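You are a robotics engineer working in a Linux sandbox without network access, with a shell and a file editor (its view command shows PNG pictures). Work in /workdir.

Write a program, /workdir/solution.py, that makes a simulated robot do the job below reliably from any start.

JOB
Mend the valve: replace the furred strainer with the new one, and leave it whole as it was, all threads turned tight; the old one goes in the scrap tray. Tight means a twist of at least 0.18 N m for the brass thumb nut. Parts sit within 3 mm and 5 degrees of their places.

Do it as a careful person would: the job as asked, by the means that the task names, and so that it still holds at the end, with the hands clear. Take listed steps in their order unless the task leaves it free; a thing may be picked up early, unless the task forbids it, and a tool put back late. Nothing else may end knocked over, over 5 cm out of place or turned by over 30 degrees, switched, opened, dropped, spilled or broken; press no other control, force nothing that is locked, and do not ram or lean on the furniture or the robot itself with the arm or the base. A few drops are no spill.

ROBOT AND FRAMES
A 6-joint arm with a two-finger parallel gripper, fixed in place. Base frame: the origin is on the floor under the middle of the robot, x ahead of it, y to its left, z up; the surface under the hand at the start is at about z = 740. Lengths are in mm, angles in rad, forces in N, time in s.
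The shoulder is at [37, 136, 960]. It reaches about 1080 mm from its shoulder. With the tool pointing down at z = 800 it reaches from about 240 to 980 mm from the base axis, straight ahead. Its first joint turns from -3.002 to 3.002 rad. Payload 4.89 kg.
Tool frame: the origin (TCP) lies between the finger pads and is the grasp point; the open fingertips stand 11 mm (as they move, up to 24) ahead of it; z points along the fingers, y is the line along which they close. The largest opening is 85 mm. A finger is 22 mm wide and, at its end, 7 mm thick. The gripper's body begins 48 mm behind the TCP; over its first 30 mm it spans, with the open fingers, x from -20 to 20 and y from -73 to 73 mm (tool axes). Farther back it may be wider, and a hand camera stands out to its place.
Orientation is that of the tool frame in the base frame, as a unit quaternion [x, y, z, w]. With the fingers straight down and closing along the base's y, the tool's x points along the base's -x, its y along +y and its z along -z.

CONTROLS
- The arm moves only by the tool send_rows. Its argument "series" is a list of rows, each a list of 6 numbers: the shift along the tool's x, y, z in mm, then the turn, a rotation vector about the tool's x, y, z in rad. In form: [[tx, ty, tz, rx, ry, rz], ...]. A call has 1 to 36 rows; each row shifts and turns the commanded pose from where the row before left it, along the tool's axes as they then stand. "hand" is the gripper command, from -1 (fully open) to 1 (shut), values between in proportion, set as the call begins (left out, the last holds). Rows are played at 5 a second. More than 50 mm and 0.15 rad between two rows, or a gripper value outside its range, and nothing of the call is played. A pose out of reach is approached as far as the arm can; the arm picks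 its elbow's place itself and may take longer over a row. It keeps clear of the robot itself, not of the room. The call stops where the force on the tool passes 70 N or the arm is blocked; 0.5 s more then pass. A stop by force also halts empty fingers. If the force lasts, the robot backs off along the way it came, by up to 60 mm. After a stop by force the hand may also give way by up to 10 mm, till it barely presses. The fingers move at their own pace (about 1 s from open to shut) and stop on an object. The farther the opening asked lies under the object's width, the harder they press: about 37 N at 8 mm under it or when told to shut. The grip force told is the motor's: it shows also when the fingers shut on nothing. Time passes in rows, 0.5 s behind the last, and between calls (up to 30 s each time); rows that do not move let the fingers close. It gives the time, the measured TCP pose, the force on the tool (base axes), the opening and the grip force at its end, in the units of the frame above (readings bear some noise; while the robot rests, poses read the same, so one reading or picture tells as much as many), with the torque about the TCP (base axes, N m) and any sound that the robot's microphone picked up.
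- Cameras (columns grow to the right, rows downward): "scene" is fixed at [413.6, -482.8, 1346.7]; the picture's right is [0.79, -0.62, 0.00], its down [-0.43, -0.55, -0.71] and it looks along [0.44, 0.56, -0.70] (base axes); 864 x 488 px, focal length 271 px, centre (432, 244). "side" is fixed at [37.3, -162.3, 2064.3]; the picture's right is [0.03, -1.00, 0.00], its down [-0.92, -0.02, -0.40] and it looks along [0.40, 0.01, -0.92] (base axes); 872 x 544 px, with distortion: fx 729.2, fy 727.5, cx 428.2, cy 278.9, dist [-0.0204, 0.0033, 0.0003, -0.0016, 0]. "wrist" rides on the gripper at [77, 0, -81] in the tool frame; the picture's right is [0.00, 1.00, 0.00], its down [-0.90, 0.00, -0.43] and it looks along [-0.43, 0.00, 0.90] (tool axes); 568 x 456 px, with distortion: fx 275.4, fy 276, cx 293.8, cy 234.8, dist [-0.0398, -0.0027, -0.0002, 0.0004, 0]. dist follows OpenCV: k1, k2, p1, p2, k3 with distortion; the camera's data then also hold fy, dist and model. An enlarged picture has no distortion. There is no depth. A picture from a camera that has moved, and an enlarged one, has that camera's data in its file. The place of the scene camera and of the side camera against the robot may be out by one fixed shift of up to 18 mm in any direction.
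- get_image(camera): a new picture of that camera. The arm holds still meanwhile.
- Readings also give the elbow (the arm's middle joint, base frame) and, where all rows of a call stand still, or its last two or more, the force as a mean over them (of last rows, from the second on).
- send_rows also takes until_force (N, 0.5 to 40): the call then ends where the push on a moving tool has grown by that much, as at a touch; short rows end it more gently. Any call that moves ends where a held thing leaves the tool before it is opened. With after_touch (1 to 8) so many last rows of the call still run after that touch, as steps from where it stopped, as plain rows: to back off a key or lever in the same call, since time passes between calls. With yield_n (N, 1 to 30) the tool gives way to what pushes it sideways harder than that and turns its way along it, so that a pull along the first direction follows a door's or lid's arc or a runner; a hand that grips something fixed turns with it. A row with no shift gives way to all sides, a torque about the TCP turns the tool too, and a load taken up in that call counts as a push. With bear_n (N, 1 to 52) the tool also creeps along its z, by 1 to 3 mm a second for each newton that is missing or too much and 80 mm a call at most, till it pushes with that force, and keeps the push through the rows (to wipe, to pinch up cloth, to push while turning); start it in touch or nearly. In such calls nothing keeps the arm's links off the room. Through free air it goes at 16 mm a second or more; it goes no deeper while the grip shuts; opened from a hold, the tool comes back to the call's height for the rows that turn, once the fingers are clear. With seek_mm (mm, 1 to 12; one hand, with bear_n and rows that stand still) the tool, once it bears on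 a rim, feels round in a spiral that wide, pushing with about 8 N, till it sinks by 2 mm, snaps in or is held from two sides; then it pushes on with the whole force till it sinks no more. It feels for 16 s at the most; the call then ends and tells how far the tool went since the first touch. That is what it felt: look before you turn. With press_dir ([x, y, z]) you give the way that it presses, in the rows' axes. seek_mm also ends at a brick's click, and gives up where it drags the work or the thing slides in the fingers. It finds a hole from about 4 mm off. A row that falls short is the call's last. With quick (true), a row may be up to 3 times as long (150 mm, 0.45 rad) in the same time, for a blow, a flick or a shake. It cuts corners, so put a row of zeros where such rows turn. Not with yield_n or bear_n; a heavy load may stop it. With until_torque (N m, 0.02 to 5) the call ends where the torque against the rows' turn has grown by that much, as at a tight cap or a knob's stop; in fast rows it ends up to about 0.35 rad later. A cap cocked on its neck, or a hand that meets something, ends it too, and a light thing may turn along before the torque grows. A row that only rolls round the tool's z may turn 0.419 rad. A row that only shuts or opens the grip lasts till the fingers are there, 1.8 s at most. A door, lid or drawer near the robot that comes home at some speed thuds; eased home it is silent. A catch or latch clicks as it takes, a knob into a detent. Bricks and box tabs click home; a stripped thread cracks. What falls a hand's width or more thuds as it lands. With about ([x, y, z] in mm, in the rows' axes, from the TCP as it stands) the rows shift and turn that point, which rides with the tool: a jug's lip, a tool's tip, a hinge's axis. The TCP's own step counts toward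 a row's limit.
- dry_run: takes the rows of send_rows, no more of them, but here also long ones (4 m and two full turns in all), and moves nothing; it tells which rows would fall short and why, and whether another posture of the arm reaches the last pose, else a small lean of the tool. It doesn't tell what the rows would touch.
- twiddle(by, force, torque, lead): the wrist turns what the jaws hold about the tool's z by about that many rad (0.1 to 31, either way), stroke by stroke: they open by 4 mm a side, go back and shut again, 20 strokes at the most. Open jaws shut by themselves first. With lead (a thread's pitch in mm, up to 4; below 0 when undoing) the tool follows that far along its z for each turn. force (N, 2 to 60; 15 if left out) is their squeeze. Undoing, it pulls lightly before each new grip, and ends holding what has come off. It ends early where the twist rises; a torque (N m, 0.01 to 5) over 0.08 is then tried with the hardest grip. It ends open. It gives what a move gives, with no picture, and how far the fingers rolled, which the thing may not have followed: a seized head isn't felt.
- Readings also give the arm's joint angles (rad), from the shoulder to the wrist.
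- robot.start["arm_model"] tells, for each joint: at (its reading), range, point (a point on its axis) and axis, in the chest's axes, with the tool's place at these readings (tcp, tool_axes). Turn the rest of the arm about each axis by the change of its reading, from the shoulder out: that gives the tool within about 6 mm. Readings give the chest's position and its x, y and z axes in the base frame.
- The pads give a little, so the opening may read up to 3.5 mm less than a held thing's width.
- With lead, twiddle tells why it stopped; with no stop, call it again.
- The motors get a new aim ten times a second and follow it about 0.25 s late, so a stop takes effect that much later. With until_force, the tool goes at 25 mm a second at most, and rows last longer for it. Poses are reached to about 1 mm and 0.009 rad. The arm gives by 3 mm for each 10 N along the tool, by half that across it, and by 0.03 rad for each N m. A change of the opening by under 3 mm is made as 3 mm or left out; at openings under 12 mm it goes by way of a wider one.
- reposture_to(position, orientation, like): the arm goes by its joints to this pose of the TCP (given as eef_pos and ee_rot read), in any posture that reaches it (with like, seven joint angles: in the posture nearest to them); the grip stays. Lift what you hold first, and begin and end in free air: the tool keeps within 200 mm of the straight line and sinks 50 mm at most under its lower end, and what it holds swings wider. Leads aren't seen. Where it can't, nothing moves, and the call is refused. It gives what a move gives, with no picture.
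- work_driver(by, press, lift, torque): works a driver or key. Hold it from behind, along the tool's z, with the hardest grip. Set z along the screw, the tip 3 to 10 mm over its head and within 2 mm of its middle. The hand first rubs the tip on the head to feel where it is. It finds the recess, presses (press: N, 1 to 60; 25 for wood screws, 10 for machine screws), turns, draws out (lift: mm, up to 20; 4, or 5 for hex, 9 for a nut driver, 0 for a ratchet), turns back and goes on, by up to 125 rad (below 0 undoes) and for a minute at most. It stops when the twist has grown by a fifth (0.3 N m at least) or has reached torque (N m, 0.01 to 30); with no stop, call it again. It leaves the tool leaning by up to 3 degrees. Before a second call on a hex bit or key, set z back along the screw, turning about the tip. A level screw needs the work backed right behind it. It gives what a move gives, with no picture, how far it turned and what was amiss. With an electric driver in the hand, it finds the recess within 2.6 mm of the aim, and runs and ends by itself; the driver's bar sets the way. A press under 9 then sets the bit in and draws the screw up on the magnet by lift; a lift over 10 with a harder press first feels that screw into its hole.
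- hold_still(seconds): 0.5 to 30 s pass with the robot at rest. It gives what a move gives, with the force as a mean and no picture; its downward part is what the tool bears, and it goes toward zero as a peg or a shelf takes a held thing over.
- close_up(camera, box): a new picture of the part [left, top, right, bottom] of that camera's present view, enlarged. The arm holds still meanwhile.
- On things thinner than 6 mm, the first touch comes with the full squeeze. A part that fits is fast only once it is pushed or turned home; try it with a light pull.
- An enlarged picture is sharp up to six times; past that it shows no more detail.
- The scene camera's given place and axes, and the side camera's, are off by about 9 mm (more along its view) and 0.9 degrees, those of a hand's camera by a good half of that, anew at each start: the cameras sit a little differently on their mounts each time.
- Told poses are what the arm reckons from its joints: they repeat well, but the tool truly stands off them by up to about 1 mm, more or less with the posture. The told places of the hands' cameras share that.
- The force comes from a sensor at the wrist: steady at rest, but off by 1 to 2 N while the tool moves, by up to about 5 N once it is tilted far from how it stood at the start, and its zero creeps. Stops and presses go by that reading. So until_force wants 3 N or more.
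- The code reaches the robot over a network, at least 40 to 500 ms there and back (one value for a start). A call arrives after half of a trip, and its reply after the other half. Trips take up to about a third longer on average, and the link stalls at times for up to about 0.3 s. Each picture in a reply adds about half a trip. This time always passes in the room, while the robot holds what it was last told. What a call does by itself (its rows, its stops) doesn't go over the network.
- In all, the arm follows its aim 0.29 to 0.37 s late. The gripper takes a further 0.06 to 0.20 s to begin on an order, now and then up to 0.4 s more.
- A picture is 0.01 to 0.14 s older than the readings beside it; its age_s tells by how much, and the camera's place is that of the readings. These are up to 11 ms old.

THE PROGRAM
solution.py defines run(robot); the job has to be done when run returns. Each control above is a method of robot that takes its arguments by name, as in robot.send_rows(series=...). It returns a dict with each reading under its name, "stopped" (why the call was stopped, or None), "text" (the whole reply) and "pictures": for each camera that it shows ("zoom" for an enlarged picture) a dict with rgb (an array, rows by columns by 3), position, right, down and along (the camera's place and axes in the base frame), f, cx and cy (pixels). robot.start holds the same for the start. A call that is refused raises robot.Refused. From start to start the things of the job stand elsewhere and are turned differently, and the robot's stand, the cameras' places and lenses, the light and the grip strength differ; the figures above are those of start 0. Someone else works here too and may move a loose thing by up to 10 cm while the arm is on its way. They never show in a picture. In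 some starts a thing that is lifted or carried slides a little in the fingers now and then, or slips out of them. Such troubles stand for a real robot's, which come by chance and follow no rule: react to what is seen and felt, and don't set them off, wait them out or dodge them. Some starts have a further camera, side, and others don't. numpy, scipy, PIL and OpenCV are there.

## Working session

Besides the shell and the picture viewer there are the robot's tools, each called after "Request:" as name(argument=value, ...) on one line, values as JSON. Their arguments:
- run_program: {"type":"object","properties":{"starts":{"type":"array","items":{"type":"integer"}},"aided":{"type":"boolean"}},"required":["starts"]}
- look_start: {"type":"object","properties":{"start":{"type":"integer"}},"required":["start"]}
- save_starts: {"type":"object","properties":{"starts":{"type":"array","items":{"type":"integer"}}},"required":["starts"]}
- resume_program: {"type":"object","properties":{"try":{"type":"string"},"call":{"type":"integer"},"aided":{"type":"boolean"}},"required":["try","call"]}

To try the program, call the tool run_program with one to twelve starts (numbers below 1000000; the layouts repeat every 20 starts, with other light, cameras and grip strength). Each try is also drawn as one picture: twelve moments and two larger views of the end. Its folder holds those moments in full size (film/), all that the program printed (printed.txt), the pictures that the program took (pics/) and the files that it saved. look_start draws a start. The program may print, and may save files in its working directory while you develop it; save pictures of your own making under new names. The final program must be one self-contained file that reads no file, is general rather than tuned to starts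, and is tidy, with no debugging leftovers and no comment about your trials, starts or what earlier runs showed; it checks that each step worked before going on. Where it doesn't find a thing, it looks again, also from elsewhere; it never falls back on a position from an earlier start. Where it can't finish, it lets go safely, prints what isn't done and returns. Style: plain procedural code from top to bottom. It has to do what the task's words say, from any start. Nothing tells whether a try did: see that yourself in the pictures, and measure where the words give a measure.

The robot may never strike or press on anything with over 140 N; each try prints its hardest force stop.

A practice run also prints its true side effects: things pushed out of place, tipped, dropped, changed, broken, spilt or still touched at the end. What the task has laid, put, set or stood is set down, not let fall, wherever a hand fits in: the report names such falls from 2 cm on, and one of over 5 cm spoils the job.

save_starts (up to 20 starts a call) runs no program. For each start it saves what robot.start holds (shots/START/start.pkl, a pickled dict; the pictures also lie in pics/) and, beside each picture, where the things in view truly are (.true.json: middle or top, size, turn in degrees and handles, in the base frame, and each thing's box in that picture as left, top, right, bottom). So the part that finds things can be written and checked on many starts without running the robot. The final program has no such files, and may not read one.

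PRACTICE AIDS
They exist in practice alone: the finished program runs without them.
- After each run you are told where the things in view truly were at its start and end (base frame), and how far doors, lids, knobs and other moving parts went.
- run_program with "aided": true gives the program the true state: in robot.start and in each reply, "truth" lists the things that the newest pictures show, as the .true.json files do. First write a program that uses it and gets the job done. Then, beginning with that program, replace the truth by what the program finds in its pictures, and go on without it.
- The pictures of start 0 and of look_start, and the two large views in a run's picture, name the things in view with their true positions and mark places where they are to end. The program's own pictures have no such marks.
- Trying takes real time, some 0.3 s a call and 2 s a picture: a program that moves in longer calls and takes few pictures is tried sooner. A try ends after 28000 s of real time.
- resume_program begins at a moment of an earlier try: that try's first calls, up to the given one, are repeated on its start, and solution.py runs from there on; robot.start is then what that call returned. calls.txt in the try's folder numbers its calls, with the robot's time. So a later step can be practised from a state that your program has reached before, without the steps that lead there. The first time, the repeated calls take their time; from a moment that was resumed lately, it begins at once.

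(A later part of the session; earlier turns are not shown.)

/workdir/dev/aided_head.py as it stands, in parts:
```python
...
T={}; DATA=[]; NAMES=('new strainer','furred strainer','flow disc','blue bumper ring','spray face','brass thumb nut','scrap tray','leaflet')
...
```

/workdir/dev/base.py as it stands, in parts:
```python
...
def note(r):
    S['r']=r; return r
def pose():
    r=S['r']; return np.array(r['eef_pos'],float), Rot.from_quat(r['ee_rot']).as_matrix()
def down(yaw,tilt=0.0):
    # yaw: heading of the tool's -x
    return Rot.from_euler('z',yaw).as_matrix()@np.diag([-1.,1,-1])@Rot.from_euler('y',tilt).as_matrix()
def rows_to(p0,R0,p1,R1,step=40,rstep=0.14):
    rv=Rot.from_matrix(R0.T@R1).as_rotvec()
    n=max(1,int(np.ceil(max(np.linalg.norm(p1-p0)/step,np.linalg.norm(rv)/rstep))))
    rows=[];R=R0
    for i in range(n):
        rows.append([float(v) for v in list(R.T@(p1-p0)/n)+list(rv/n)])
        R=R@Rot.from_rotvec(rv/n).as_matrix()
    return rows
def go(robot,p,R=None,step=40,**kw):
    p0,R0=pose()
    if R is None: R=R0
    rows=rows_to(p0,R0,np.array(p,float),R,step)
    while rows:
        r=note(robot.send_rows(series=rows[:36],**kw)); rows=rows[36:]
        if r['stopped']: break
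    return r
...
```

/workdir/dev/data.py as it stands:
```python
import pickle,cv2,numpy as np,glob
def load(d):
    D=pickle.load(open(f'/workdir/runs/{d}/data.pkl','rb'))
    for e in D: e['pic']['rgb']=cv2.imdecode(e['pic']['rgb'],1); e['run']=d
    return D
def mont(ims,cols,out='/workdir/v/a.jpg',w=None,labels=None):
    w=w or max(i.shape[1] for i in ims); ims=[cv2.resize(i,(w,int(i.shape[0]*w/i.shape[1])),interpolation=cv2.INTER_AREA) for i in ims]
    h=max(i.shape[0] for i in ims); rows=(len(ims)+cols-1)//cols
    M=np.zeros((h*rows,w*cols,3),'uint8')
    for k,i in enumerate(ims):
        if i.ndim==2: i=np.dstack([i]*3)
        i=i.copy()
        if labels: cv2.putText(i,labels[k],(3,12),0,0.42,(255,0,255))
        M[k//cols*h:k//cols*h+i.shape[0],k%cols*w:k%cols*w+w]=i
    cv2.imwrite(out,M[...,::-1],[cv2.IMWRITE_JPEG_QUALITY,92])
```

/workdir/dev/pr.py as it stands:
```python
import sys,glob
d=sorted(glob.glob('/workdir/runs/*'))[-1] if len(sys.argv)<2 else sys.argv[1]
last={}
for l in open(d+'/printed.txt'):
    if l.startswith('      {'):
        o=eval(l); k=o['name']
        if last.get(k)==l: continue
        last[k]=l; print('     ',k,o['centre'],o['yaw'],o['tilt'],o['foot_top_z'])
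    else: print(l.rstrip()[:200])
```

View /workdir/v/a.jpg

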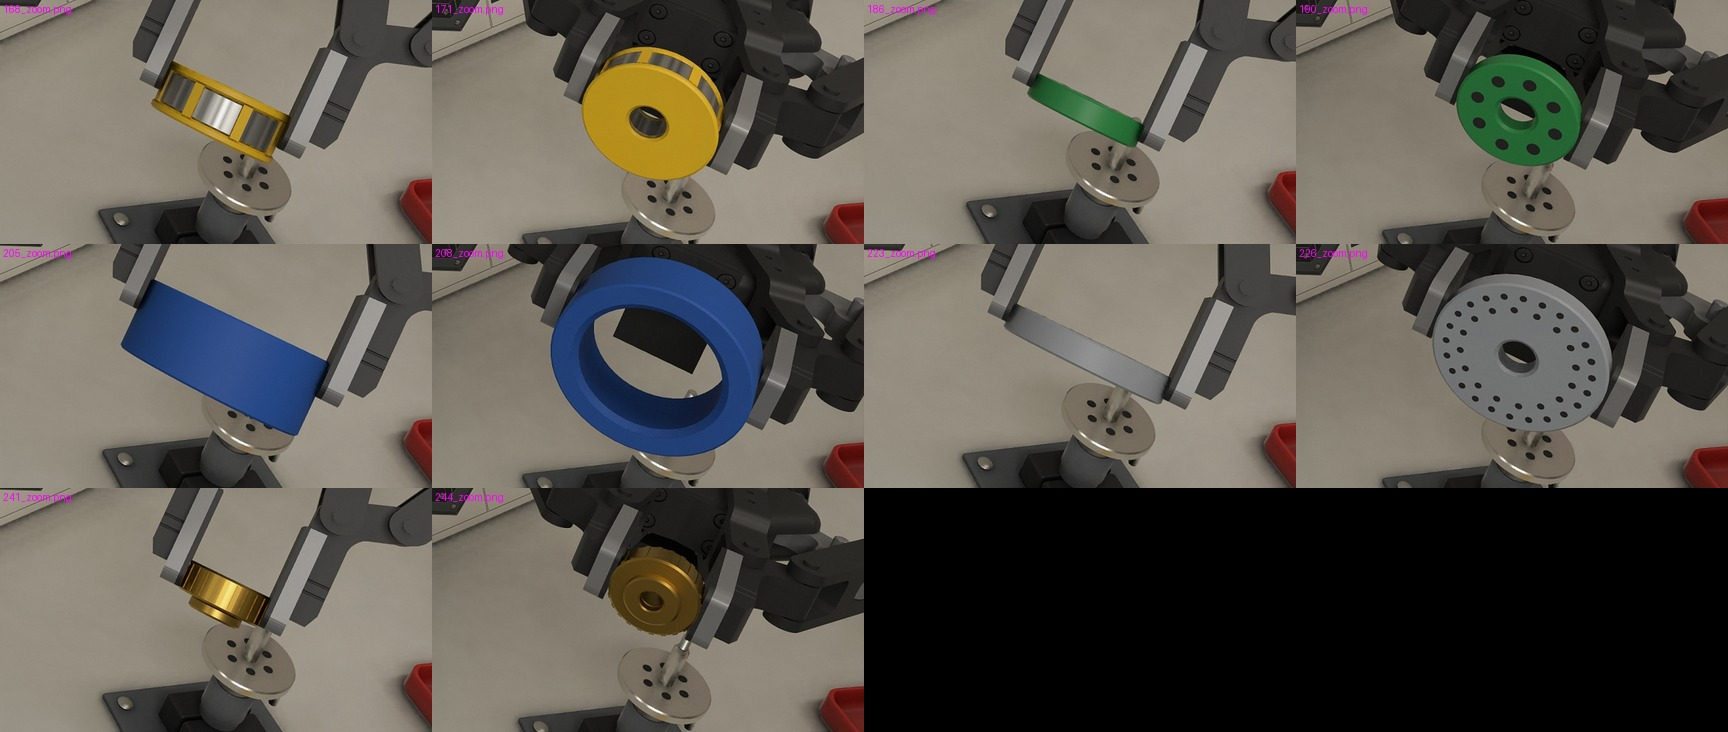

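```bash
cd /workdir/dev; cat > vis0.py <<'EOF'
import numpy as np, cv2
from scipy.spatial.transform import Rotation as Rot
def make_view(p):
    rgb=p['rgb']; f=float(p['f'])
    if 'dist' in p:
        K=np.array([[f,0,p['cx']],[0,p['fy'],p['cy']],[0,0,1.]]); N=K.copy(); N[1,1]=f
        rgb=cv2.undistort(rgb,K,np.array(p['dist'],float),None,N)
    img=cv2.GaussianBlur(rgb.astype(np.float32),(0,0),0.8)
    px=img[::4,::4].reshape(-1,3); px=px[px.max(1)<1.5*px.min(1)]; px=px[px.sum(1)>np.percentile(px.sum(1),40)]
    img/=np.median(px,0)
    return dict(img=img,hsv=cv2.cvtColor(img,cv2.COLOR_RGB2HSV),pos=np.array(p['position'],float),axes=np.array([p['right'],p['down'],p['along']],float),f=f,c=np.array([p['cx'],p['cy']]))
def project(v,P):
    q=(np.asarray(P,float)-v['pos'])@v['axes'].T
    return v['c']+v['f']*q[...,:2]/q[...,2:]
def ortho(v,img,c,z,half,res):
    g=np.arange(-half,half+res/2,res); X,Y=np.meshgrid(c[0]+g,c[1]+g)
    u=project(v,np.dstack([X,Y,np.full_like(X,z)])).astype(np.float32)
    return cv2.remap(img,u[...,0],u[...,1],cv2.INTER_LINEAR)
EOF
python3 - <<'EOF'
from data import *; from vis0 import *
import collections
W={'new strainer':40,'furred strainer':40,'flow disc':36,'blue bumper ring':59,'spray face':52,'brass thumb nut':27}
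st=collections.defaultdict(list)
ims=[];L=[]
for s in (0,1,2,4,5,7):
  for e in load(f'009_start{s}'):
    k=e['tag'].split(' ',1)
    if k[0] in('parked','near','stack') and k[1] in W and k[1] in e['truth']:
        v=make_view(e['pic']); t=e['truth'][k[1]]; n=k[1]
        O=ortho(v,v['hsv'],t['centre'],t['foot_top_z'][1],40,0.25); g=np.arange(-40,40.1,.25); r=np.hypot(*np.meshgrid(g,g))
        m=(r<W[n]/2-4)&(r>W[n]/2-7)
        st[n].append(np.r_[np.median(O[m],0)])
        if k[0]!='stack' and s in (2,4,7) and (k[0]=='parked' or n=='new strainer'):
            ims.append(np.clip(v['img']*190,0,255).astype('uint8')[100:420,120:450]);L.append(f"{s} {e['tag']}")
for n,a in st.items():
    a=np.array(a); print(n,np.percentile(a,[0,10,50,90,100],axis=0).T.round(2).tolist())
mont(ims,7,labels=L,w=270)
EOF
```

```text
brass thumb nut [[40.02, 40.05, 40.41, 41.05, 41.4], [0.64, 0.66, 0.68, 0.7, 0.7], [0.53, 0.56, 0.63, 0.72, 0.75]]
spray face [[216.16, 217.16, 219.66, 220.56, 221.15], [0.1, 0.1, 0.12, 0.12, 0.13], [0.74, 0.76, 0.79, 0.84, 0.85]]
blue bumper ring [[0.0, 219.87, 220.78, 221.15, 221.22], [0.0, 0.22, 0.71, 0.73, 0.74], [0.0, 0.33, 0.72, 0.78, 0.8]]
flow disc [[0.0, 134.86, 137.21, 138.38, 138.74], [0.0, 0.56, 0.6, 0.62, 0.62], [0.0, 0.62, 0.64, 0.67, 0.69]]
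furred strainer [[30.56, 30.59, 31.45, 31.87, 32.29], [0.48, 0.48, 0.51, 0.52, 0.52], [0.56, 0.57, 0.61, 0.7, 0.73]]
new strainer [[0.0, 43.56, 45.24, 45.74, 46.42], [0.0, 0.62, 0.78, 0.8, 0.8], [0.0, 0.97, 1.02, 1.08, 1.16]]
```

View /workdir/v/a.jpg

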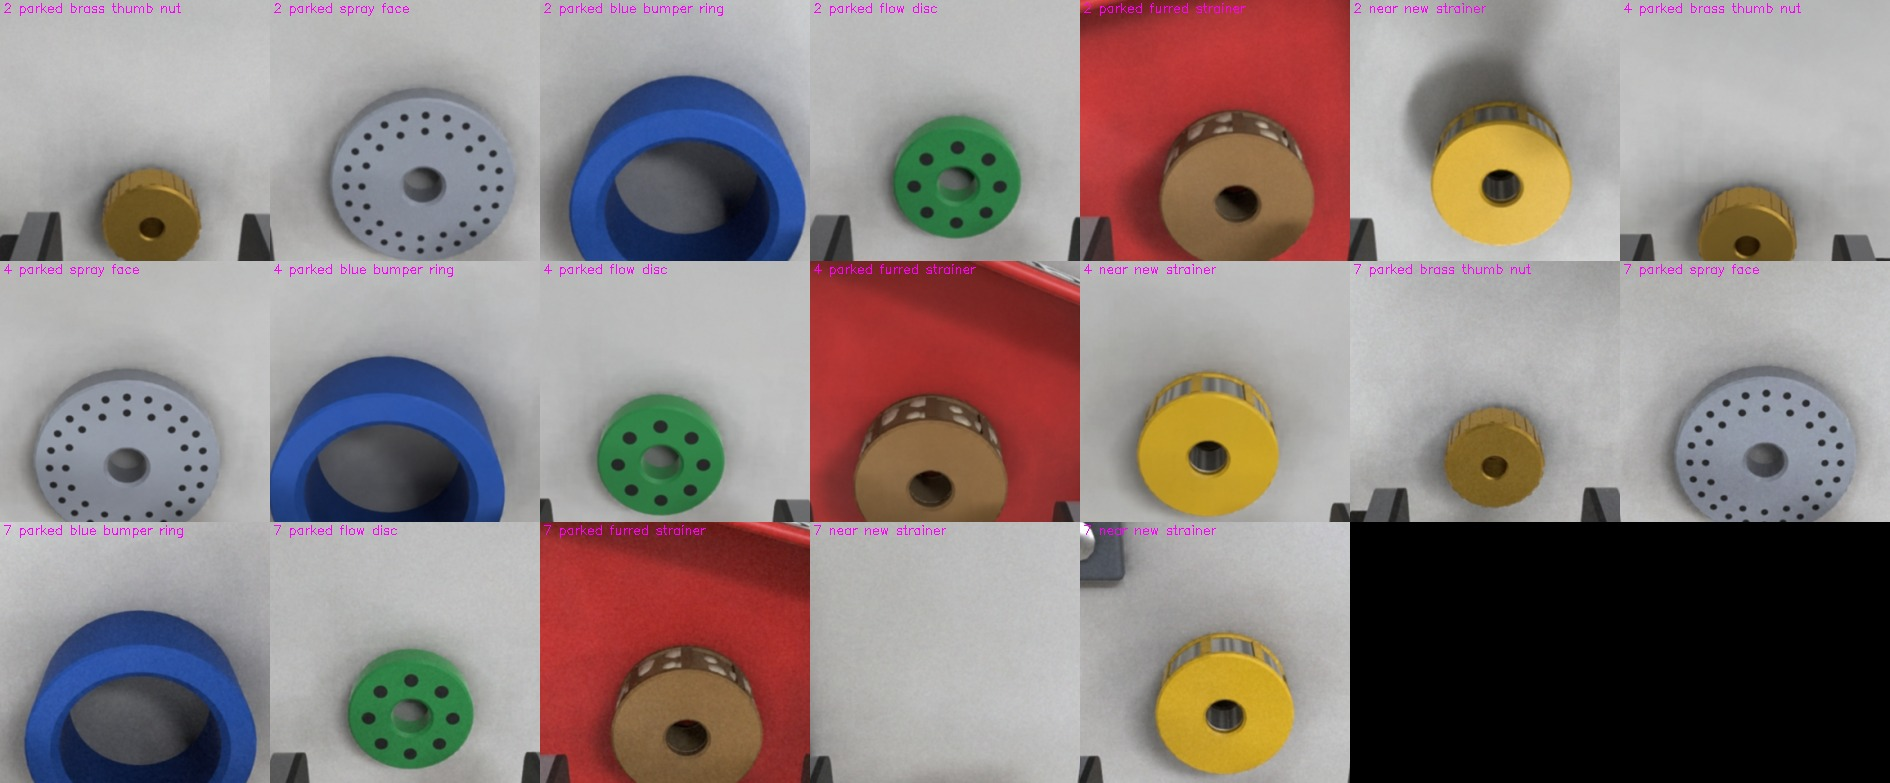

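```bash
cd /workdir/dev; cat >> vis0.py <<'EOF'
from scipy.optimize import least_squares
def mounted(v,m):
    w=dict(v); w['pos']=v['pos']+m[:3]@v['axes']; w['axes']=Rot.from_rotvec(m[3:6]).as_matrix()@v['axes']; return w
def on_level(v,uv,z):
    uv=np.asarray(uv,float); d=np.concatenate([(uv-v['c'])/v['f'],np.ones(uv.shape[:-1]+(1,))],-1)@v['axes']
    return v['pos']+d*((z-v['pos'][2])/d[...,2:])
def holes(v,c,z):
    res=0.2; half=40
    O=ortho(v,v['img'],c,z,half,res); g=O.mean(2)
    k=cv2.getStructuringElement(cv2.MORPH_ELLIPSE,(17,17)); bg=cv2.morphologyEx(cv2.GaussianBlur(g,(0,0),1),cv2.MORPH_CLOSE,k)
    dark=1-g/np.maximum(bg,1e-3)
    n,lab,st,cen=cv2.connectedComponentsWithStats((dark>0.3).astype('uint8'))
    out=[]
    for i in range(1,n):
        x,y,w,h,a=st[i]
        if 1.5<a*res*res<6 and max(w,h)<1.35*min(w,h) and a>0.65*w*h: out.append([c[0]-half+cen[i][0]*res,c[1]-half+cen[i][1]*res,z])
    return project(v,np.array(out))
EOF
cat > t1.py <<'EOF'
from data import *; from vis0 import *
import pickle
np.set_printoptions(precision=3,suppress=True,linewidth=200)
M={}
for s in (0,1,2,4,5,7):
    D=[e for e in load(f'009_start{s}') if e['tag']=='cal']; V=[make_view(e['pic']) for e in D]
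    c=np.array(D[0]['truth']['spray face']['centre'][:2]); U=[holes(v,c,881) for v in V]
    def res(x,rad=None):
        o=[]
        for v,u in zip(V,U):
            r=np.linalg.norm(on_level(mounted(v,x[:6]),u,881)[:,:2]-x[6:8],axis=1)
            o.append(np.where(r>19.6,r-x[8],r-x[9]))
        return np.r_[np.concatenate(o),x[:3]/200,x[3:6]*2]
    x=np.r_[np.zeros(6),c,22,17.5]
    for fs in (2,0.5,0.15): x=least_squares(res,x,loss='cauchy',f_scale=fs).x
    r=res(x); print(s,[len(u) for u in U],x[:3],np.degrees(x[3:6]),x[6:8]-c,x[8:],np.median(abs(r)),(abs(r)>.4).sum()); M[s]=x
pickle.dump(M,open('M.pkl','wb'))
EOF
python3 t1.py
```

```text
0 [34, 29, 31, 29] [ 1.913 -2.505 10.297] [ 0.066 -0.356 -2.995] [-1.165 -0.288] [22.003 18.126] 0.4656031234479876 71
1 [35, 31, 29, 29] [-9.366 17.911 16.177] [-6.036 -1.996  7.972] [1.713 0.362] [21.367 17.399] 0.43549832828388624 68
2 [36, 30, 29, 29] [ 2.454  5.756 23.784] [-1.422  2.478  0.311] [-0.737  0.131] [20.858 17.206] 0.573951213546664 81
4 [34, 29, 29, 29] [ 3.047 -1.912  5.727] [ 0.633  0.106 -0.511] [-0.135 -0.152] [21.526 17.012] 0.038982899710848784 0
5 [35, 30, 30, 29] [-1.231  2.535  1.269] [-0.15   2.232 -1.   ] [-0.196  1.242] [20.277 16.303] 0.23502699302885688 34
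7 [35, 30, 27, 29] [-2.272  0.874  3.064] [ 0.064  0.101 -0.885] [0.394 0.095] [21.421 16.923] 0.02176425394994652 0
```

```bash
cd /workdir/dev; cat > t1.py <<'EOF'
from data import *; from vis0 import *
import pickle
np.set_printoptions(precision=3,suppress=True,linewidth=200)
def label(v,u,z):
    P=on_level(v,u,z)[:,:2]; c=np.median(P,0)
    x=least_squares(lambda x:np.linalg.norm(P-x[:2],axis=1)-x[2],np.r_[c,19.5],loss='soft_l1',f_scale=3).x
    def res(x):
        r=np.linalg.norm(P-x[:2],axis=1)/x[2]; return r-np.where(r>19.25,21.5,17.)
    x=least_squares(res,np.r_[x[:2],x[2]/19.7],loss='cauchy',f_scale=0.7).x
    r=np.linalg.norm(P-x[:2],axis=1)/x[2]; ok=abs(res(x))<0.6
    return u[ok],(r>19.25)[ok]
M={}
for s in (0,1,2,4,5,7):
    D=[e for e in load(f'009_start{s}') if e['tag']=='cal']; V=[make_view(e['pic']) for e in D]
    c=np.array(D[0]['truth']['spray face']['centre'][:2]); U=[label(v,holes(v,c,881),881) for v in V]
    for free in (1,0):
        def res(x):
            o=[]
            for v,(u,l) in zip(V,U):
                r=np.linalg.norm(on_level(mounted(v,x[:6]),u,881)[:,:2]-x[6:8],axis=1)
                o.append(r-(np.where(l,x[8],x[9]) if free else np.where(l,21.5,17)))
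            return np.r_[np.concatenate(o),x[:3]/200,x[3:6]*2]
        x=np.r_[np.zeros(6),c,21.5,17]
        x=least_squares(res,x,loss='soft_l1',f_scale=0.2).x
        r=res(x); print(s,[len(u[0]) for u in U],x[:3],np.degrees(x[3:6]),x[6:8]-c,x[8:],np.median(abs(r)).round(3),(abs(r)>.4).sum()); M[s]=x
pickle.dump(M,open('M.pkl','wb'))
EOF
python3 t1.py
```

```text
0 [34, 29, 30, 29] [ 2.026 -1.514  0.307] [-0.274 -0.751  0.918] [-0.694 -0.301] [21.505 17.002] 0.026 0
0 [34, 29, 30, 29] [ 2.035 -1.495  0.343] [-0.28  -0.748  0.921] [-0.693 -0.3  ] [21.5 17. ] 0.026 0
1 [35, 31, 29, 29] [-1.957  2.611  3.459] [ 0.275  0.675 -0.847] [0.493 0.575] [21.393 16.914] 0.024 1
1 [35, 31, 29, 29] [-2.206  2.25   2.675] [ 0.394  0.586 -0.904] [0.484 0.556] [21.5 17. ] 0.03 1
2 [35, 30, 29, 29] [-2.562  2.037  6.731] [ 0.848  0.402 -0.637] [-0.791  0.031] [21.358 16.878] 0.044 0
2 [35, 30, 29, 29] [-2.979  1.623  5.675] [ 0.983  0.253 -0.669] [-0.806  0.002] [21.5 17. ] 0.044 0
4 [34, 29, 29, 29] [ 2.924 -1.731  5.773] [ 0.563  0.069 -0.417] [-0.127 -0.161] [21.523 17.011] 0.042 0
4 [34, 29, 29, 29] [ 2.961 -1.651  5.926] [ 0.536  0.084 -0.405] [-0.125 -0.157] [21.5 17. ] 0.042 0
5 [35, 30, 30, 29] [ -6.525   0.827 -11.72 ] [ 0.407  0.413 -0.122] [-0.154  0.699] [21.55  17.026] 0.025 0
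5 [35, 30, 30, 29] [ -6.405   1.02  -11.355] [ 0.349  0.45  -0.09 ] [-0.15   0.708] [21.5 17. ] 0.025 0
7 [35, 30, 27, 29] [-2.375  0.973  3.043] [ 0.027  0.068 -0.831] [0.4   0.091] [21.425 16.924] 0.023 0
7 [35, 30, 27, 29] [-2.579  0.728  2.458] [ 0.103 -0.006 -0.853] [0.391 0.076] [21.5 17. ] 0.02 0
```

```bash
cd /workdir/dev; cat > t2.py <<'EOF'
from data import *; from vis0 import *
C={'ring':(205,235,.42,1,.1,2),'disc':(112,165,.32,1,.1,2),'yel':(36,58,.4,1,.15,2),'old':(16,37,.3,.75,.15,1.2),'face':(200,245,.07,.24,.55,1.4),'tray':(-12,12,.5,1,.15,2)}
K={'ring':(0,0,255),'disc':(0,255,0),'yel':(255,255,0),'old':(255,128,0),'face':(0,255,255),'tray':(255,0,0)}
ims=[];L=[]
for s in (0,2,4,7):
    D=load(f'009_start{s}')
    for tag in ('survey','over flow disc','parked spray face','stack new strainer','stack flow disc'):
        e=[e for e in D if e['tag']==tag][0]; v=make_view(e['pic']); H,S,V=cv2.split(cv2.cvtColor(cv2.GaussianBlur(v['img'],(0,0),1),cv2.COLOR_RGB2HSV))
        im=np.clip(v['img'].mean(2,keepdims=True).repeat(3,2)*120,0,255).astype('uint8')
        for k,(a,b,s0,s1,v0,v1) in C.items():
            m=((H-a)%360<b-a)&(S>s0)&(S<=s1)&(V>v0)&(V<v1); im[m]=K[k]
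        ims.append(im);L.append(f'{s} {tag}')
mont(ims,5,labels=L,w=380)
EOF
python3 t2.py
```

```text
(no output)
```

View /workdir/v/a.jpg

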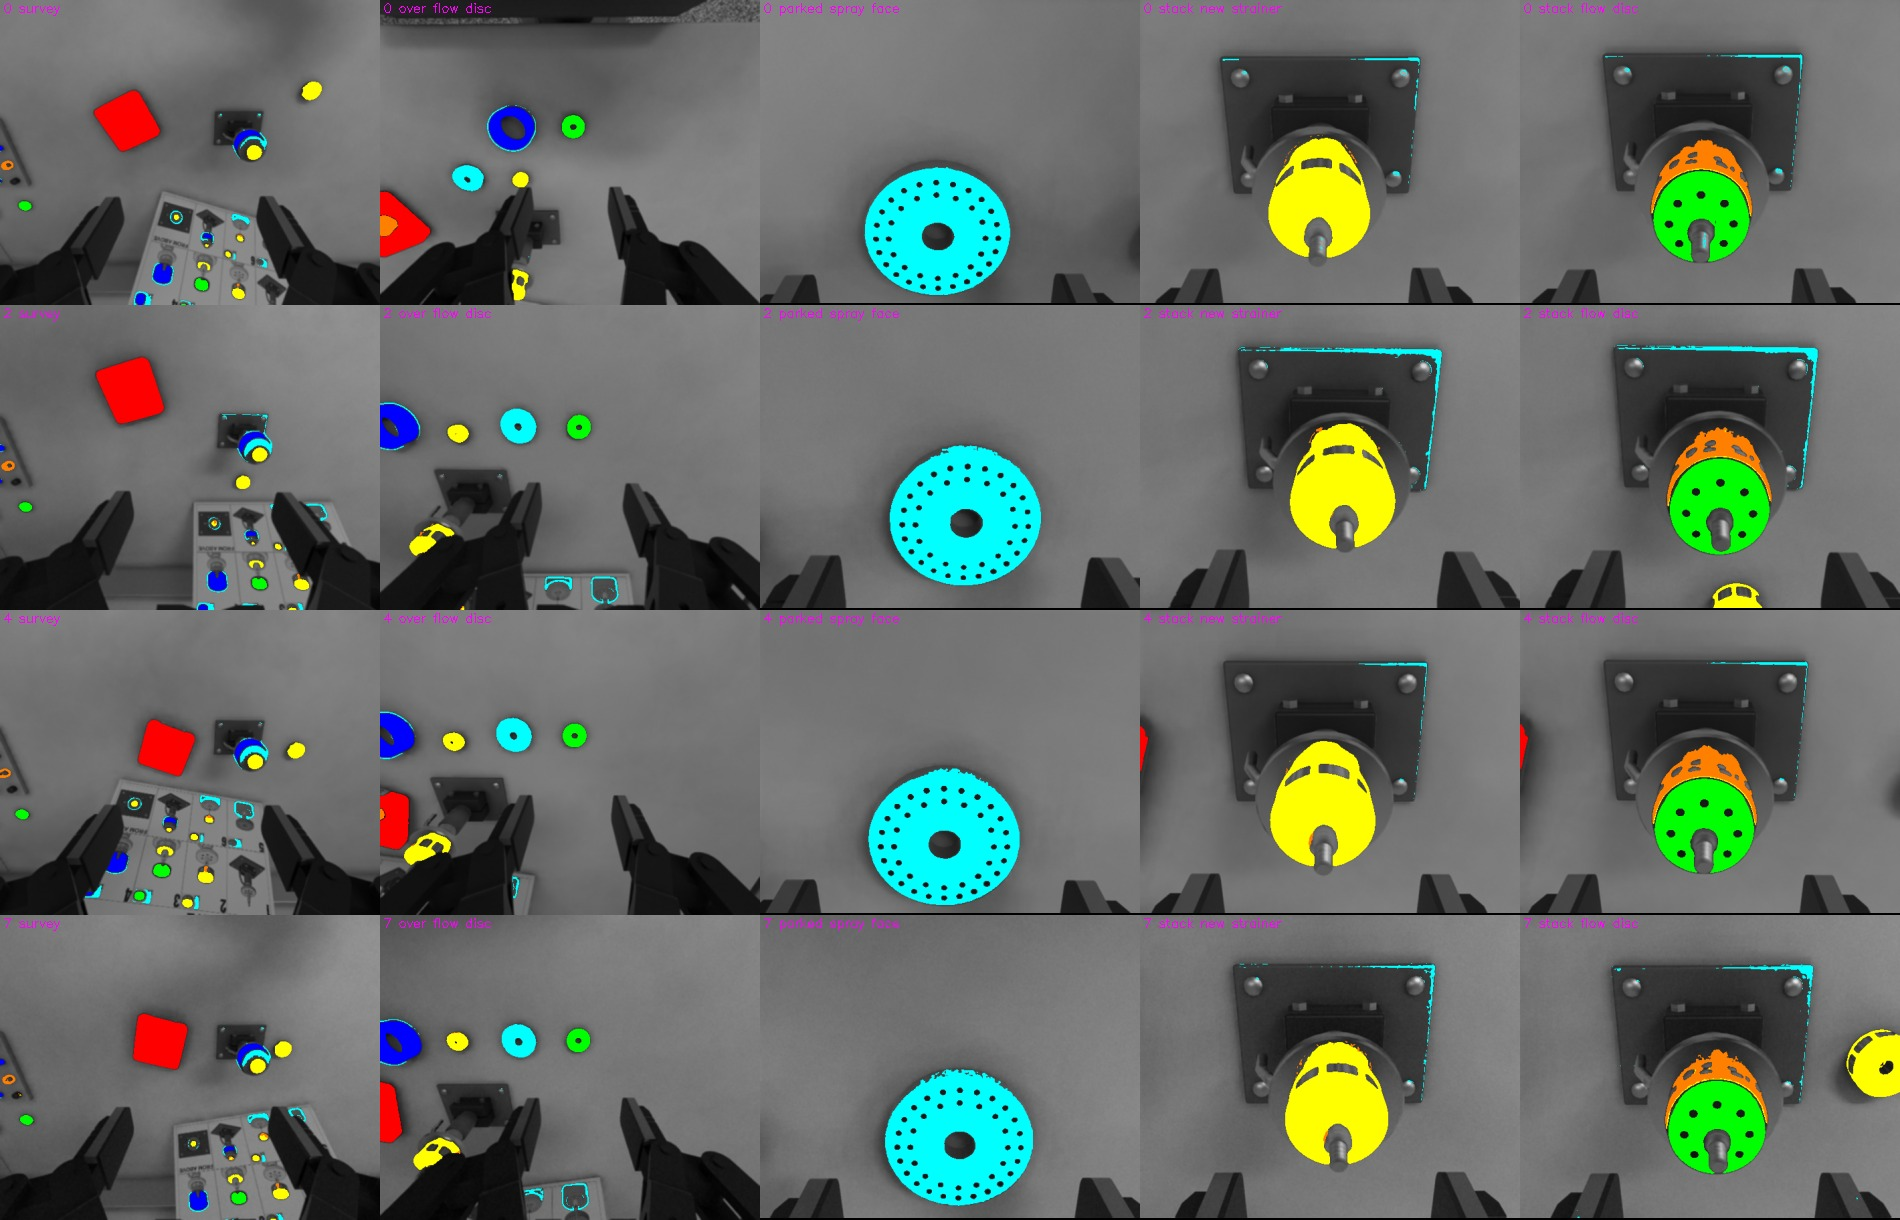

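```bash
cd /workdir; cat dev/base.py > solution.py; cat >> solution.py <<'EOF'
def run(robot):
    note(robot.start)
    go(robot,[450,0,940],down(0))
    p0,R0=pose()
    for i,(p,R) in enumerate((([400,0,765],down(0)),([300,0,765],down(0)),([340,0,765],down(0)),([370,0,765],down(0)),([330,200,765],down(0)),([300,0,765],down(0,0.5)),([300,0,765],down(0,-0.5)),([1100,0,765],down(0)),([450,0,765],down(3.1)))):
        r=robot.dry_run(series=rows_to(p0,R0,np.array(p,float),R,step=100,rstep=0.5))
        print(p,{k:v for k,v in r.items() if k!='text'} if i<2 else '',r['text'][:330])
EOF
```

```text
(no output)
```

Request:
run_program(starts=[0], aided=true)

```text
start 0: the program ran to its end; ended at 6 s after 10 calls; force stops 0; side effects: none; picture: runs/017_start0/film.png
truly, at the start (base frame, mm): new strainer middle [416.0, 70.0, 749.0], turned 71.0 degrees; blue bumper ring middle [509.0, -90.0, 858.0], turned -90.0 degrees; spray face middle [509.0, -90.0, 876.0], turned -90.0 degrees; brass thumb nut middle [509.0, -90.0, 889.0], turned -90.0 degrees; scrap tray top [488.0, -362.0, 744.0], turned -65.0 degrees
truly, at the end (base frame, mm): new strainer middle [416.0, 70.0, 749.0], turned 71.0 degrees; blue bumper ring middle [509.0, -90.0, 858.0], turned -90.0 degrees; spray face middle [509.0, -90.0, 876.0], turned -90.0 degrees; brass thumb nut middle [509.0, -90.0, 889.0], turned -90.0 degrees; scrap tray top [488.0, -362.0, 744.0], turned -65.0 degrees; scrap tray middle [488.0, -362.0, 752.0], turned -65.0 degrees; leaflet middle [864.0, -134.0, 873.0], turned -110.0 degrees
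top_z': [881.0, 896.0]}, {'name': 'scrap tray', 'top': [488.0, -362.0, 744.0], 'size': [114.0, 114.0], 'yaw': -65.0}, {'name': 'scrap tray', 'centre': [488.0, -362.0, 752.0], 'size': [120.0, 120.0, 25.0], 'yaw': -65.0, 'tilt': 0, 'foot_top_z': [740.0, 765.0]}, {'name': 'leaflet', 'centre': [864.0, -134.0, 873.0], 'size': [420.0, 193.0, 265.0], 'yaw': -110.0, 'tilt': 0, 'foot_top_z': [740.0, 1005.0]}], 'pictures': {}} every row is in reach
[300, 0, 765] {'stopped': None, 'would fall short': "row 3 (row 3: the arm would meet the robot's body; short by 41.0 mm and 0.0 rad; another posture of the arm reaches the last pose)", 'truth': [{'name': 'new strainer', 'centre': [416.0, 70.0, 749.0], 'size': [40.0, 40.0, 18.0], 'yaw': 71.0, 'tilt': 0, 'foot_top_z': [740.0, 758.0]}, {'name': 'blue bumper ring', 'centre': [509.0, -90.0, 858.0], 'size': [59.0, 59.0, 27.0], 'yaw': -90.0, 'tilt': 0, 'foot_top_z': [844.0, 871.0]}, {'name': 'spray face', 'centre': [509.0, -90.0, 876.0], 'size': [52.0, 52.0, 10.0], 'yaw': -90.0, 'tilt': 0, 'foot_top_z': [871.0, 881.0]}, {'name': 'brass thumb nut', 'centre': [509.0, -90.0, 889.0], 'size': [27.0, 27.0, 15.0], 'yaw': -90.0, 'tilt': 0, 'foot_top_z': [881.0, 896.0]}, {'name': 'scrap tray', 'top': [488.0, -362.0, 744.0], 'size': [114.0, 114.0], 'yaw': -65.0}, {'name': 'scrap tray', 'centre': [488.0, -362.0, 752.0], 'size': [120.0, 120.0, 25.0], 'yaw': -65.0, 'tilt': 0, 'foot_top_z': [740.0, 765.0]}, {'name': 'leaflet', 'centre': [864.0, -134.0, 873.0], 'size': [420.0, 193.0, 265.0], 'yaw': -110.0, 'tilt': 0, 'foot_top_z': [740.0, 1005.0]}], 'pictures': {}} would fall short: row 3 (row 3: the arm would meet the robot's body; short by 41.0 mm and 0.0 rad; another posture of the arm reaches the last pose)
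[340, 0, 765]  every row is in reach
[370, 0, 765]  every row is in reach
[330, 200, 765]  every row is in reach
[300, 0, 765]  every row is in reach
[300, 0, 765]  would fall short: row 2, 3 (row 2: the arm would meet the robot's body; short by 34.0 mm and 0.07 rad; no clear posture reaches the last pose from here; it does with the tool turned by [-0.332, 0.367, -0.175] rad about the base axes)
[1100, 0, 765]  would fall short: row 6, 7 (row 6: joint 3 at its end (1 is at the shoulder); short by 24.0 mm and 0.0 rad; no clear posture reaches the last pose from here)
[450, 0, 765]  would fall short: row 7 (row 7: joint 6 at its end (1 is at the shoulder); short by 22.0 mm and 0.384 rad; another posture of the arm reaches the last pose)
```

```bash
cd /workdir; python3 dev/pr.py | head -3; grep -o "'stopped.\{0,300\}" $(ls -d runs/* | tail -1)/printed.txt | cut -c1-200
```

```text
[400, 0, 765] {'stopped': None, 'every row is in reach': '', 'truth': [{'name': 'new strainer', 'centre': [416.0, 70.0, 749.0], 'size': [40.0, 40.0, 18.0], 'yaw': 71.0, 'tilt': 0, 'foot_top_z': [740.0
[300, 0, 765] {'stopped': None, 'would fall short': "row 3 (row 3: the arm would meet the robot's body; short by 41.0 mm and 0.0 rad; another posture of the arm reaches the last pose)", 'truth': [{'na
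[340, 0, 765]  every row is in reach
'stopped': None, 'every row is in reach': '', 'truth': [{'name': 'new strainer', 'centre': [416.0, 70.0, 749.0], 'size': [40.0, 40.0, 18.0], 'yaw': 71.0, 'tilt': 0, 'foot_top_z': [740.0, 758.0]}, {'na
'stopped': None, 'would fall short': "row 3 (row 3: the arm would meet the robot's body; short by 41.0 mm and 0.0 rad; another posture of the arm reaches the last pose)", 'truth': [{'name': 'new strai
```

```bash
cd /workdir; ls; ls dev runs; cat dev/base.py; cat dev/vis0.py; cat dev/t1.py; cat dev/t2.py; cat dev/data.py
```

```text
dev
pics
runs
shots
solution.py
start0
v
dev:
M.pkl
aided.py
aided_head.py
base.py
data.py
mont.py
pr.py
t1.py
t2.py
vis0.py

runs:
002_start3
003_start16
004_start16
005_start16
006_start16
007_start16
008_start0
009_start0
009_start1
009_start2
009_start4
009_start5
009_start7
010_start4
011_start2
012_start4
013_start4
014_start4
015_start11
015_start12
015_start14
015_start16
015_start17
015_start18
015_start21
015_start24
015_start25
015_start5
015_start8
015_start9
016_start16
017_start0
import numpy as np, cv2
from scipy.spatial.transform import Rotation as Rot
from PIL import Image
S={}
def note(r):
    S['r']=r; return r
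def pose():
    r=S['r']; return np.array(r['eef_pos'],float), Rot.from_quat(r['ee_rot']).as_matrix()
def down(yaw,tilt=0.0):
    # yaw: heading of the tool's -x
    return Rot.from_euler('z',yaw).as_matrix()@np.diag([-1.,1,-1])@Rot.from_euler('y',tilt).as_matrix()
def rows_to(p0,R0,p1,R1,step=40,rstep=0.14):
    rv=Rot.from_matrix(R0.T@R1).as_rotvec()
    n=max(1,int(np.ceil(max(np.linalg.norm(p1-p0)/step,np.linalg.norm(rv)/rstep))))
    rows=[];R=R0
    for i in range(n):
        rows.append([float(v) for v in list(R.T@(p1-p0)/n)+list(rv/n)])
        R=R@Rot.from_rotvec(rv/n).as_matrix()
    return rows
def go(robot,p,R=None,step=40,**kw):
    p0,R0=pose()
    if R is None: R=R0
    rows=rows_to(p0,R0,np.array(p,float),R,step)
    while rows:
        r=note(robot.send_rows(series=rows[:36],**kw)); rows=rows[36:]
        if r['stopped']: break
    return r
def show(tag,r):
    print(tag,'t',r['clock'],r['eef_pos'],r['ee_rot'],'F',r['ft_force'],'T',r['wrist_torque'],'op',r['opening'],r['finger_force'],r['stopped'])
def save(name,pic):
    Image.fromarray(pic['rgb']).save(name+'.png')
def truth(r,name):
    t=r.get('truth'); t=t['things'] if isinstance(t,dict) else t
    for o in t:
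        if o['name']==name: return o
def hand(w): return float(np.clip(1-2*w/85,-1,1))
Z=[[0]*6]
def brief(r): print([l for l in r['text'].split('\n') if not l.startswith(('chest','elbow','ee_rot','eef_pos','clock','ft_f','wrist_t','opening','finger_f'))])
def tip(w): return 11+np.sqrt(57**2-(w/2-5.2)**2)-43.3
def alltruth(q):
    for o in q['truth']:
        if o['name'] not in('leaflet','scrap tray'): print('     ',o)
def fine(robot,p,R,n=3,**kw):
    for i in range(n):
        r=go(robot,p,R,**kw); p1,R1=pose()
        e=p1-p; a=Rot.from_matrix(R.T@R1).as_rotvec()
        print('   err',np.round(e,2),np.round(a,4))
        if np.abs(e).max()<0.25 and np.abs(a).max()<0.004: break
    return r
import numpy as np, cv2
from scipy.spatial.transform import Rotation as Rot
def make_view(p):
    rgb=p['rgb']; f=float(p['f'])
    if 'dist' in p:
        K=np.array([[f,0,p['cx']],[0,p['fy'],p['cy']],[0,0,1.]]); N=K.copy(); N[1,1]=f
        rgb=cv2.undistort(rgb,K,np.array(p['dist'],float),None,N)
    img=cv2.GaussianBlur(rgb.astype(np.float32),(0,0),0.8)
    px=img[::4,::4].reshape(-1,3); px=px[px.max(1)<1.5*px.min(1)]; px=px[px.sum(1)>np.percentile(px.sum(1),40)]
    img/=np.median(px,0)
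    return dict(img=img,hsv=cv2.cvtColor(img,cv2.COLOR_RGB2HSV),pos=np.array(p['position'],float),axes=np.array([p['right'],p['down'],p['along']],float),f=f,c=np.array([p['cx'],p['cy']]))
def project(v,P):
    q=(np.asarray(P,float)-v['pos'])@v['axes'].T
    return v['c']+v['f']*q[...,:2]/q[...,2:]
def ortho(v,img,c,z,half,res):
    g=np.arange(-half,half+res/2,res); X,Y=np.meshgrid(c[0]+g,c[1]+g)
    u=project(v,np.dstack([X,Y,np.full_like(X,z)])).astype(np.float32)
    return cv2.remap(img,u[...,0],u[...,1],cv2.INTER_LINEAR)
from scipy.optimize import least_squares
def mounted(v,m):
    w=dict(v); w['pos']=v['pos']+m[:3]@v['axes']; w['axes']=Rot.from_rotvec(m[3:6]).as_matrix()@v['axes']; return w
def on_level(v,uv,z):
    uv=np.asarray(uv,float); d=np.concatenate([(uv-v['c'])/v['f'],np.ones(uv.shape[:-1]+(1,))],-1)@v['axes']
    return v['pos']+d*((z-v['pos'][2])/d[...,2:])
def holes(v,c,z):
    res=0.2; half=40
    O=ortho(v,v['img'],c,z,half,res); g=O.mean(2)
    k=cv2.getStructuringElement(cv2.MORPH_ELLIPSE,(17,17)); bg=cv2.morphologyEx(cv2.GaussianBlur(g,(0,0),1),cv2.MORPH_CLOSE,k)
    dark=1-g/np.maximum(bg,1e-3)
    n,lab,st,cen=cv2.connectedComponentsWithStats((dark>0.3).astype('uint8'))
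    out=[]
    for i in range(1,n):
        x,y,w,h,a=st[i]
        if 1.5<a*res*res<6 and max(w,h)<1.35*min(w,h) and a>0.65*w*h: out.append([c[0]-half+cen[i][0]*res,c[1]-half+cen[i][1]*res,z])
    return project(v,np.array(out))
from data import *; from vis0 import *
import pickle
np.set_printoptions(precision=3,suppress=True,linewidth=200)
def label(v,u,z):
    P=on_level(v,u,z)[:,:2]; c=np.median(P,0)
    x=least_squares(lambda x:np.linalg.norm(P-x[:2],axis=1)-x[2],np.r_[c,19.5],loss='soft_l1',f_scale=3).x
    def res(x):
        r=np.linalg.norm(P-x[:2],axis=1)/x[2]; return r-np.where(r>19.25,21.5,17.)
    x=least_squares(res,np.r_[x[:2],x[2]/19.7],loss='cauchy',f_scale=0.7).x
    r=np.linalg.norm(P-x[:2],axis=1)/x[2]; ok=abs(res(x))<0.6
    return u[ok],(r>19.25)[ok]
M={}
for s in (0,1,2,4,5,7):
    D=[e for e in load(f'009_start{s}') if e['tag']=='cal']; V=[make_view(e['pic']) for e in D]
    c=np.array(D[0]['truth']['spray face']['centre'][:2]); U=[label(v,holes(v,c,881),881) for v in V]
    for free in (1,0):
        def res(x):
            o=[]
            for v,(u,l) in zip(V,U):
                r=np.linalg.norm(on_level(mounted(v,x[:6]),u,881)[:,:2]-x[6:8],axis=1)
                o.append(r-(np.where(l,x[8],x[9]) if free else np.where(l,21.5,17)))
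            return np.r_[np.concatenate(o),x[:3]/200,x[3:6]*2]
        x=np.r_[np.zeros(6),c,21.5,17]
        x=least_squares(res,x,loss='soft_l1',f_scale=0.2).x
        r=res(x); print(s,[len(u[0]) for u in U],x[:3],np.degrees(x[3:6]),x[6:8]-c,x[8:],np.median(abs(r)).round(3),(abs(r)>.4).sum()); M[s]=x
pickle.dump(M,open('M.pkl','wb'))
from data import *; from vis0 import *
C={'ring':(205,235,.42,1,.1,2),'disc':(112,165,.32,1,.1,2),'yel':(36,58,.4,1,.15,2),'old':(16,37,.3,.75,.15,1.2),'face':(200,245,.07,.24,.55,1.4),'tray':(-12,12,.5,1,.15,2)}
K={'ring':(0,0,255),'disc':(0,255,0),'yel':(255,255,0),'old':(255,128,0),'face':(0,255,255),'tray':(255,0,0)}
ims=[];L=[]
for s in (0,2,4,7):
    D=load(f'009_start{s}')
    for tag in ('survey','over flow disc','parked spray face','stack new strainer','stack flow disc'):
        e=[e for e in D if e['tag']==tag][0]; v=make_view(e['pic']); H,S,V=cv2.split(cv2.cvtColor(cv2.GaussianBlur(v['img'],(0,0),1),cv2.COLOR_RGB2HSV))
        im=np.clip(v['img'].mean(2,keepdims=True).repeat(3,2)*120,0,255).astype('uint8')
        for k,(a,b,s0,s1,v0,v1) in C.items():
            m=((H-a)%360<b-a)&(S>s0)&(S<=s1)&(V>v0)&(V<v1); im[m]=K[k]
        ims.append(im);L.append(f'{s} {tag}')
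mont(ims,5,labels=L,w=380)
import pickle,cv2,numpy as np,glob
def load(d):
    D=pickle.load(open(f'/workdir/runs/{d}/data.pkl','rb'))
    for e in D: e['pic']['rgb']=cv2.imdecode(e['pic']['rgb'],1); e['run']=d
    return D
def mont(ims,cols,out='/workdir/v/a.jpg',w=None,labels=None):
    w=w or max(i.shape[1] for i in ims); ims=[cv2.resize(i,(w,int(i.shape[0]*w/i.shape[1])),interpolation=cv2.INTER_AREA) for i in ims]
    h=max(i.shape[0] for i in ims); rows=(len(ims)+cols-1)//cols
    M=np.zeros((h*rows,w*cols,3),'uint8')
    for k,i in enumerate(ims):
        if i.ndim==2: i=np.dstack([i]*3)
        i=i.copy()
        if labels: cv2.putText(i,labels[k],(3,12),0,0.42,(255,0,255))
        M[k//cols*h:k//cols*h+i.shape[0],k%cols*w:k%cols*w+w]=i
    cv2.imwrite(out,M[...,::-1],[cv2.IMWRITE_JPEG_QUALITY,92])
```

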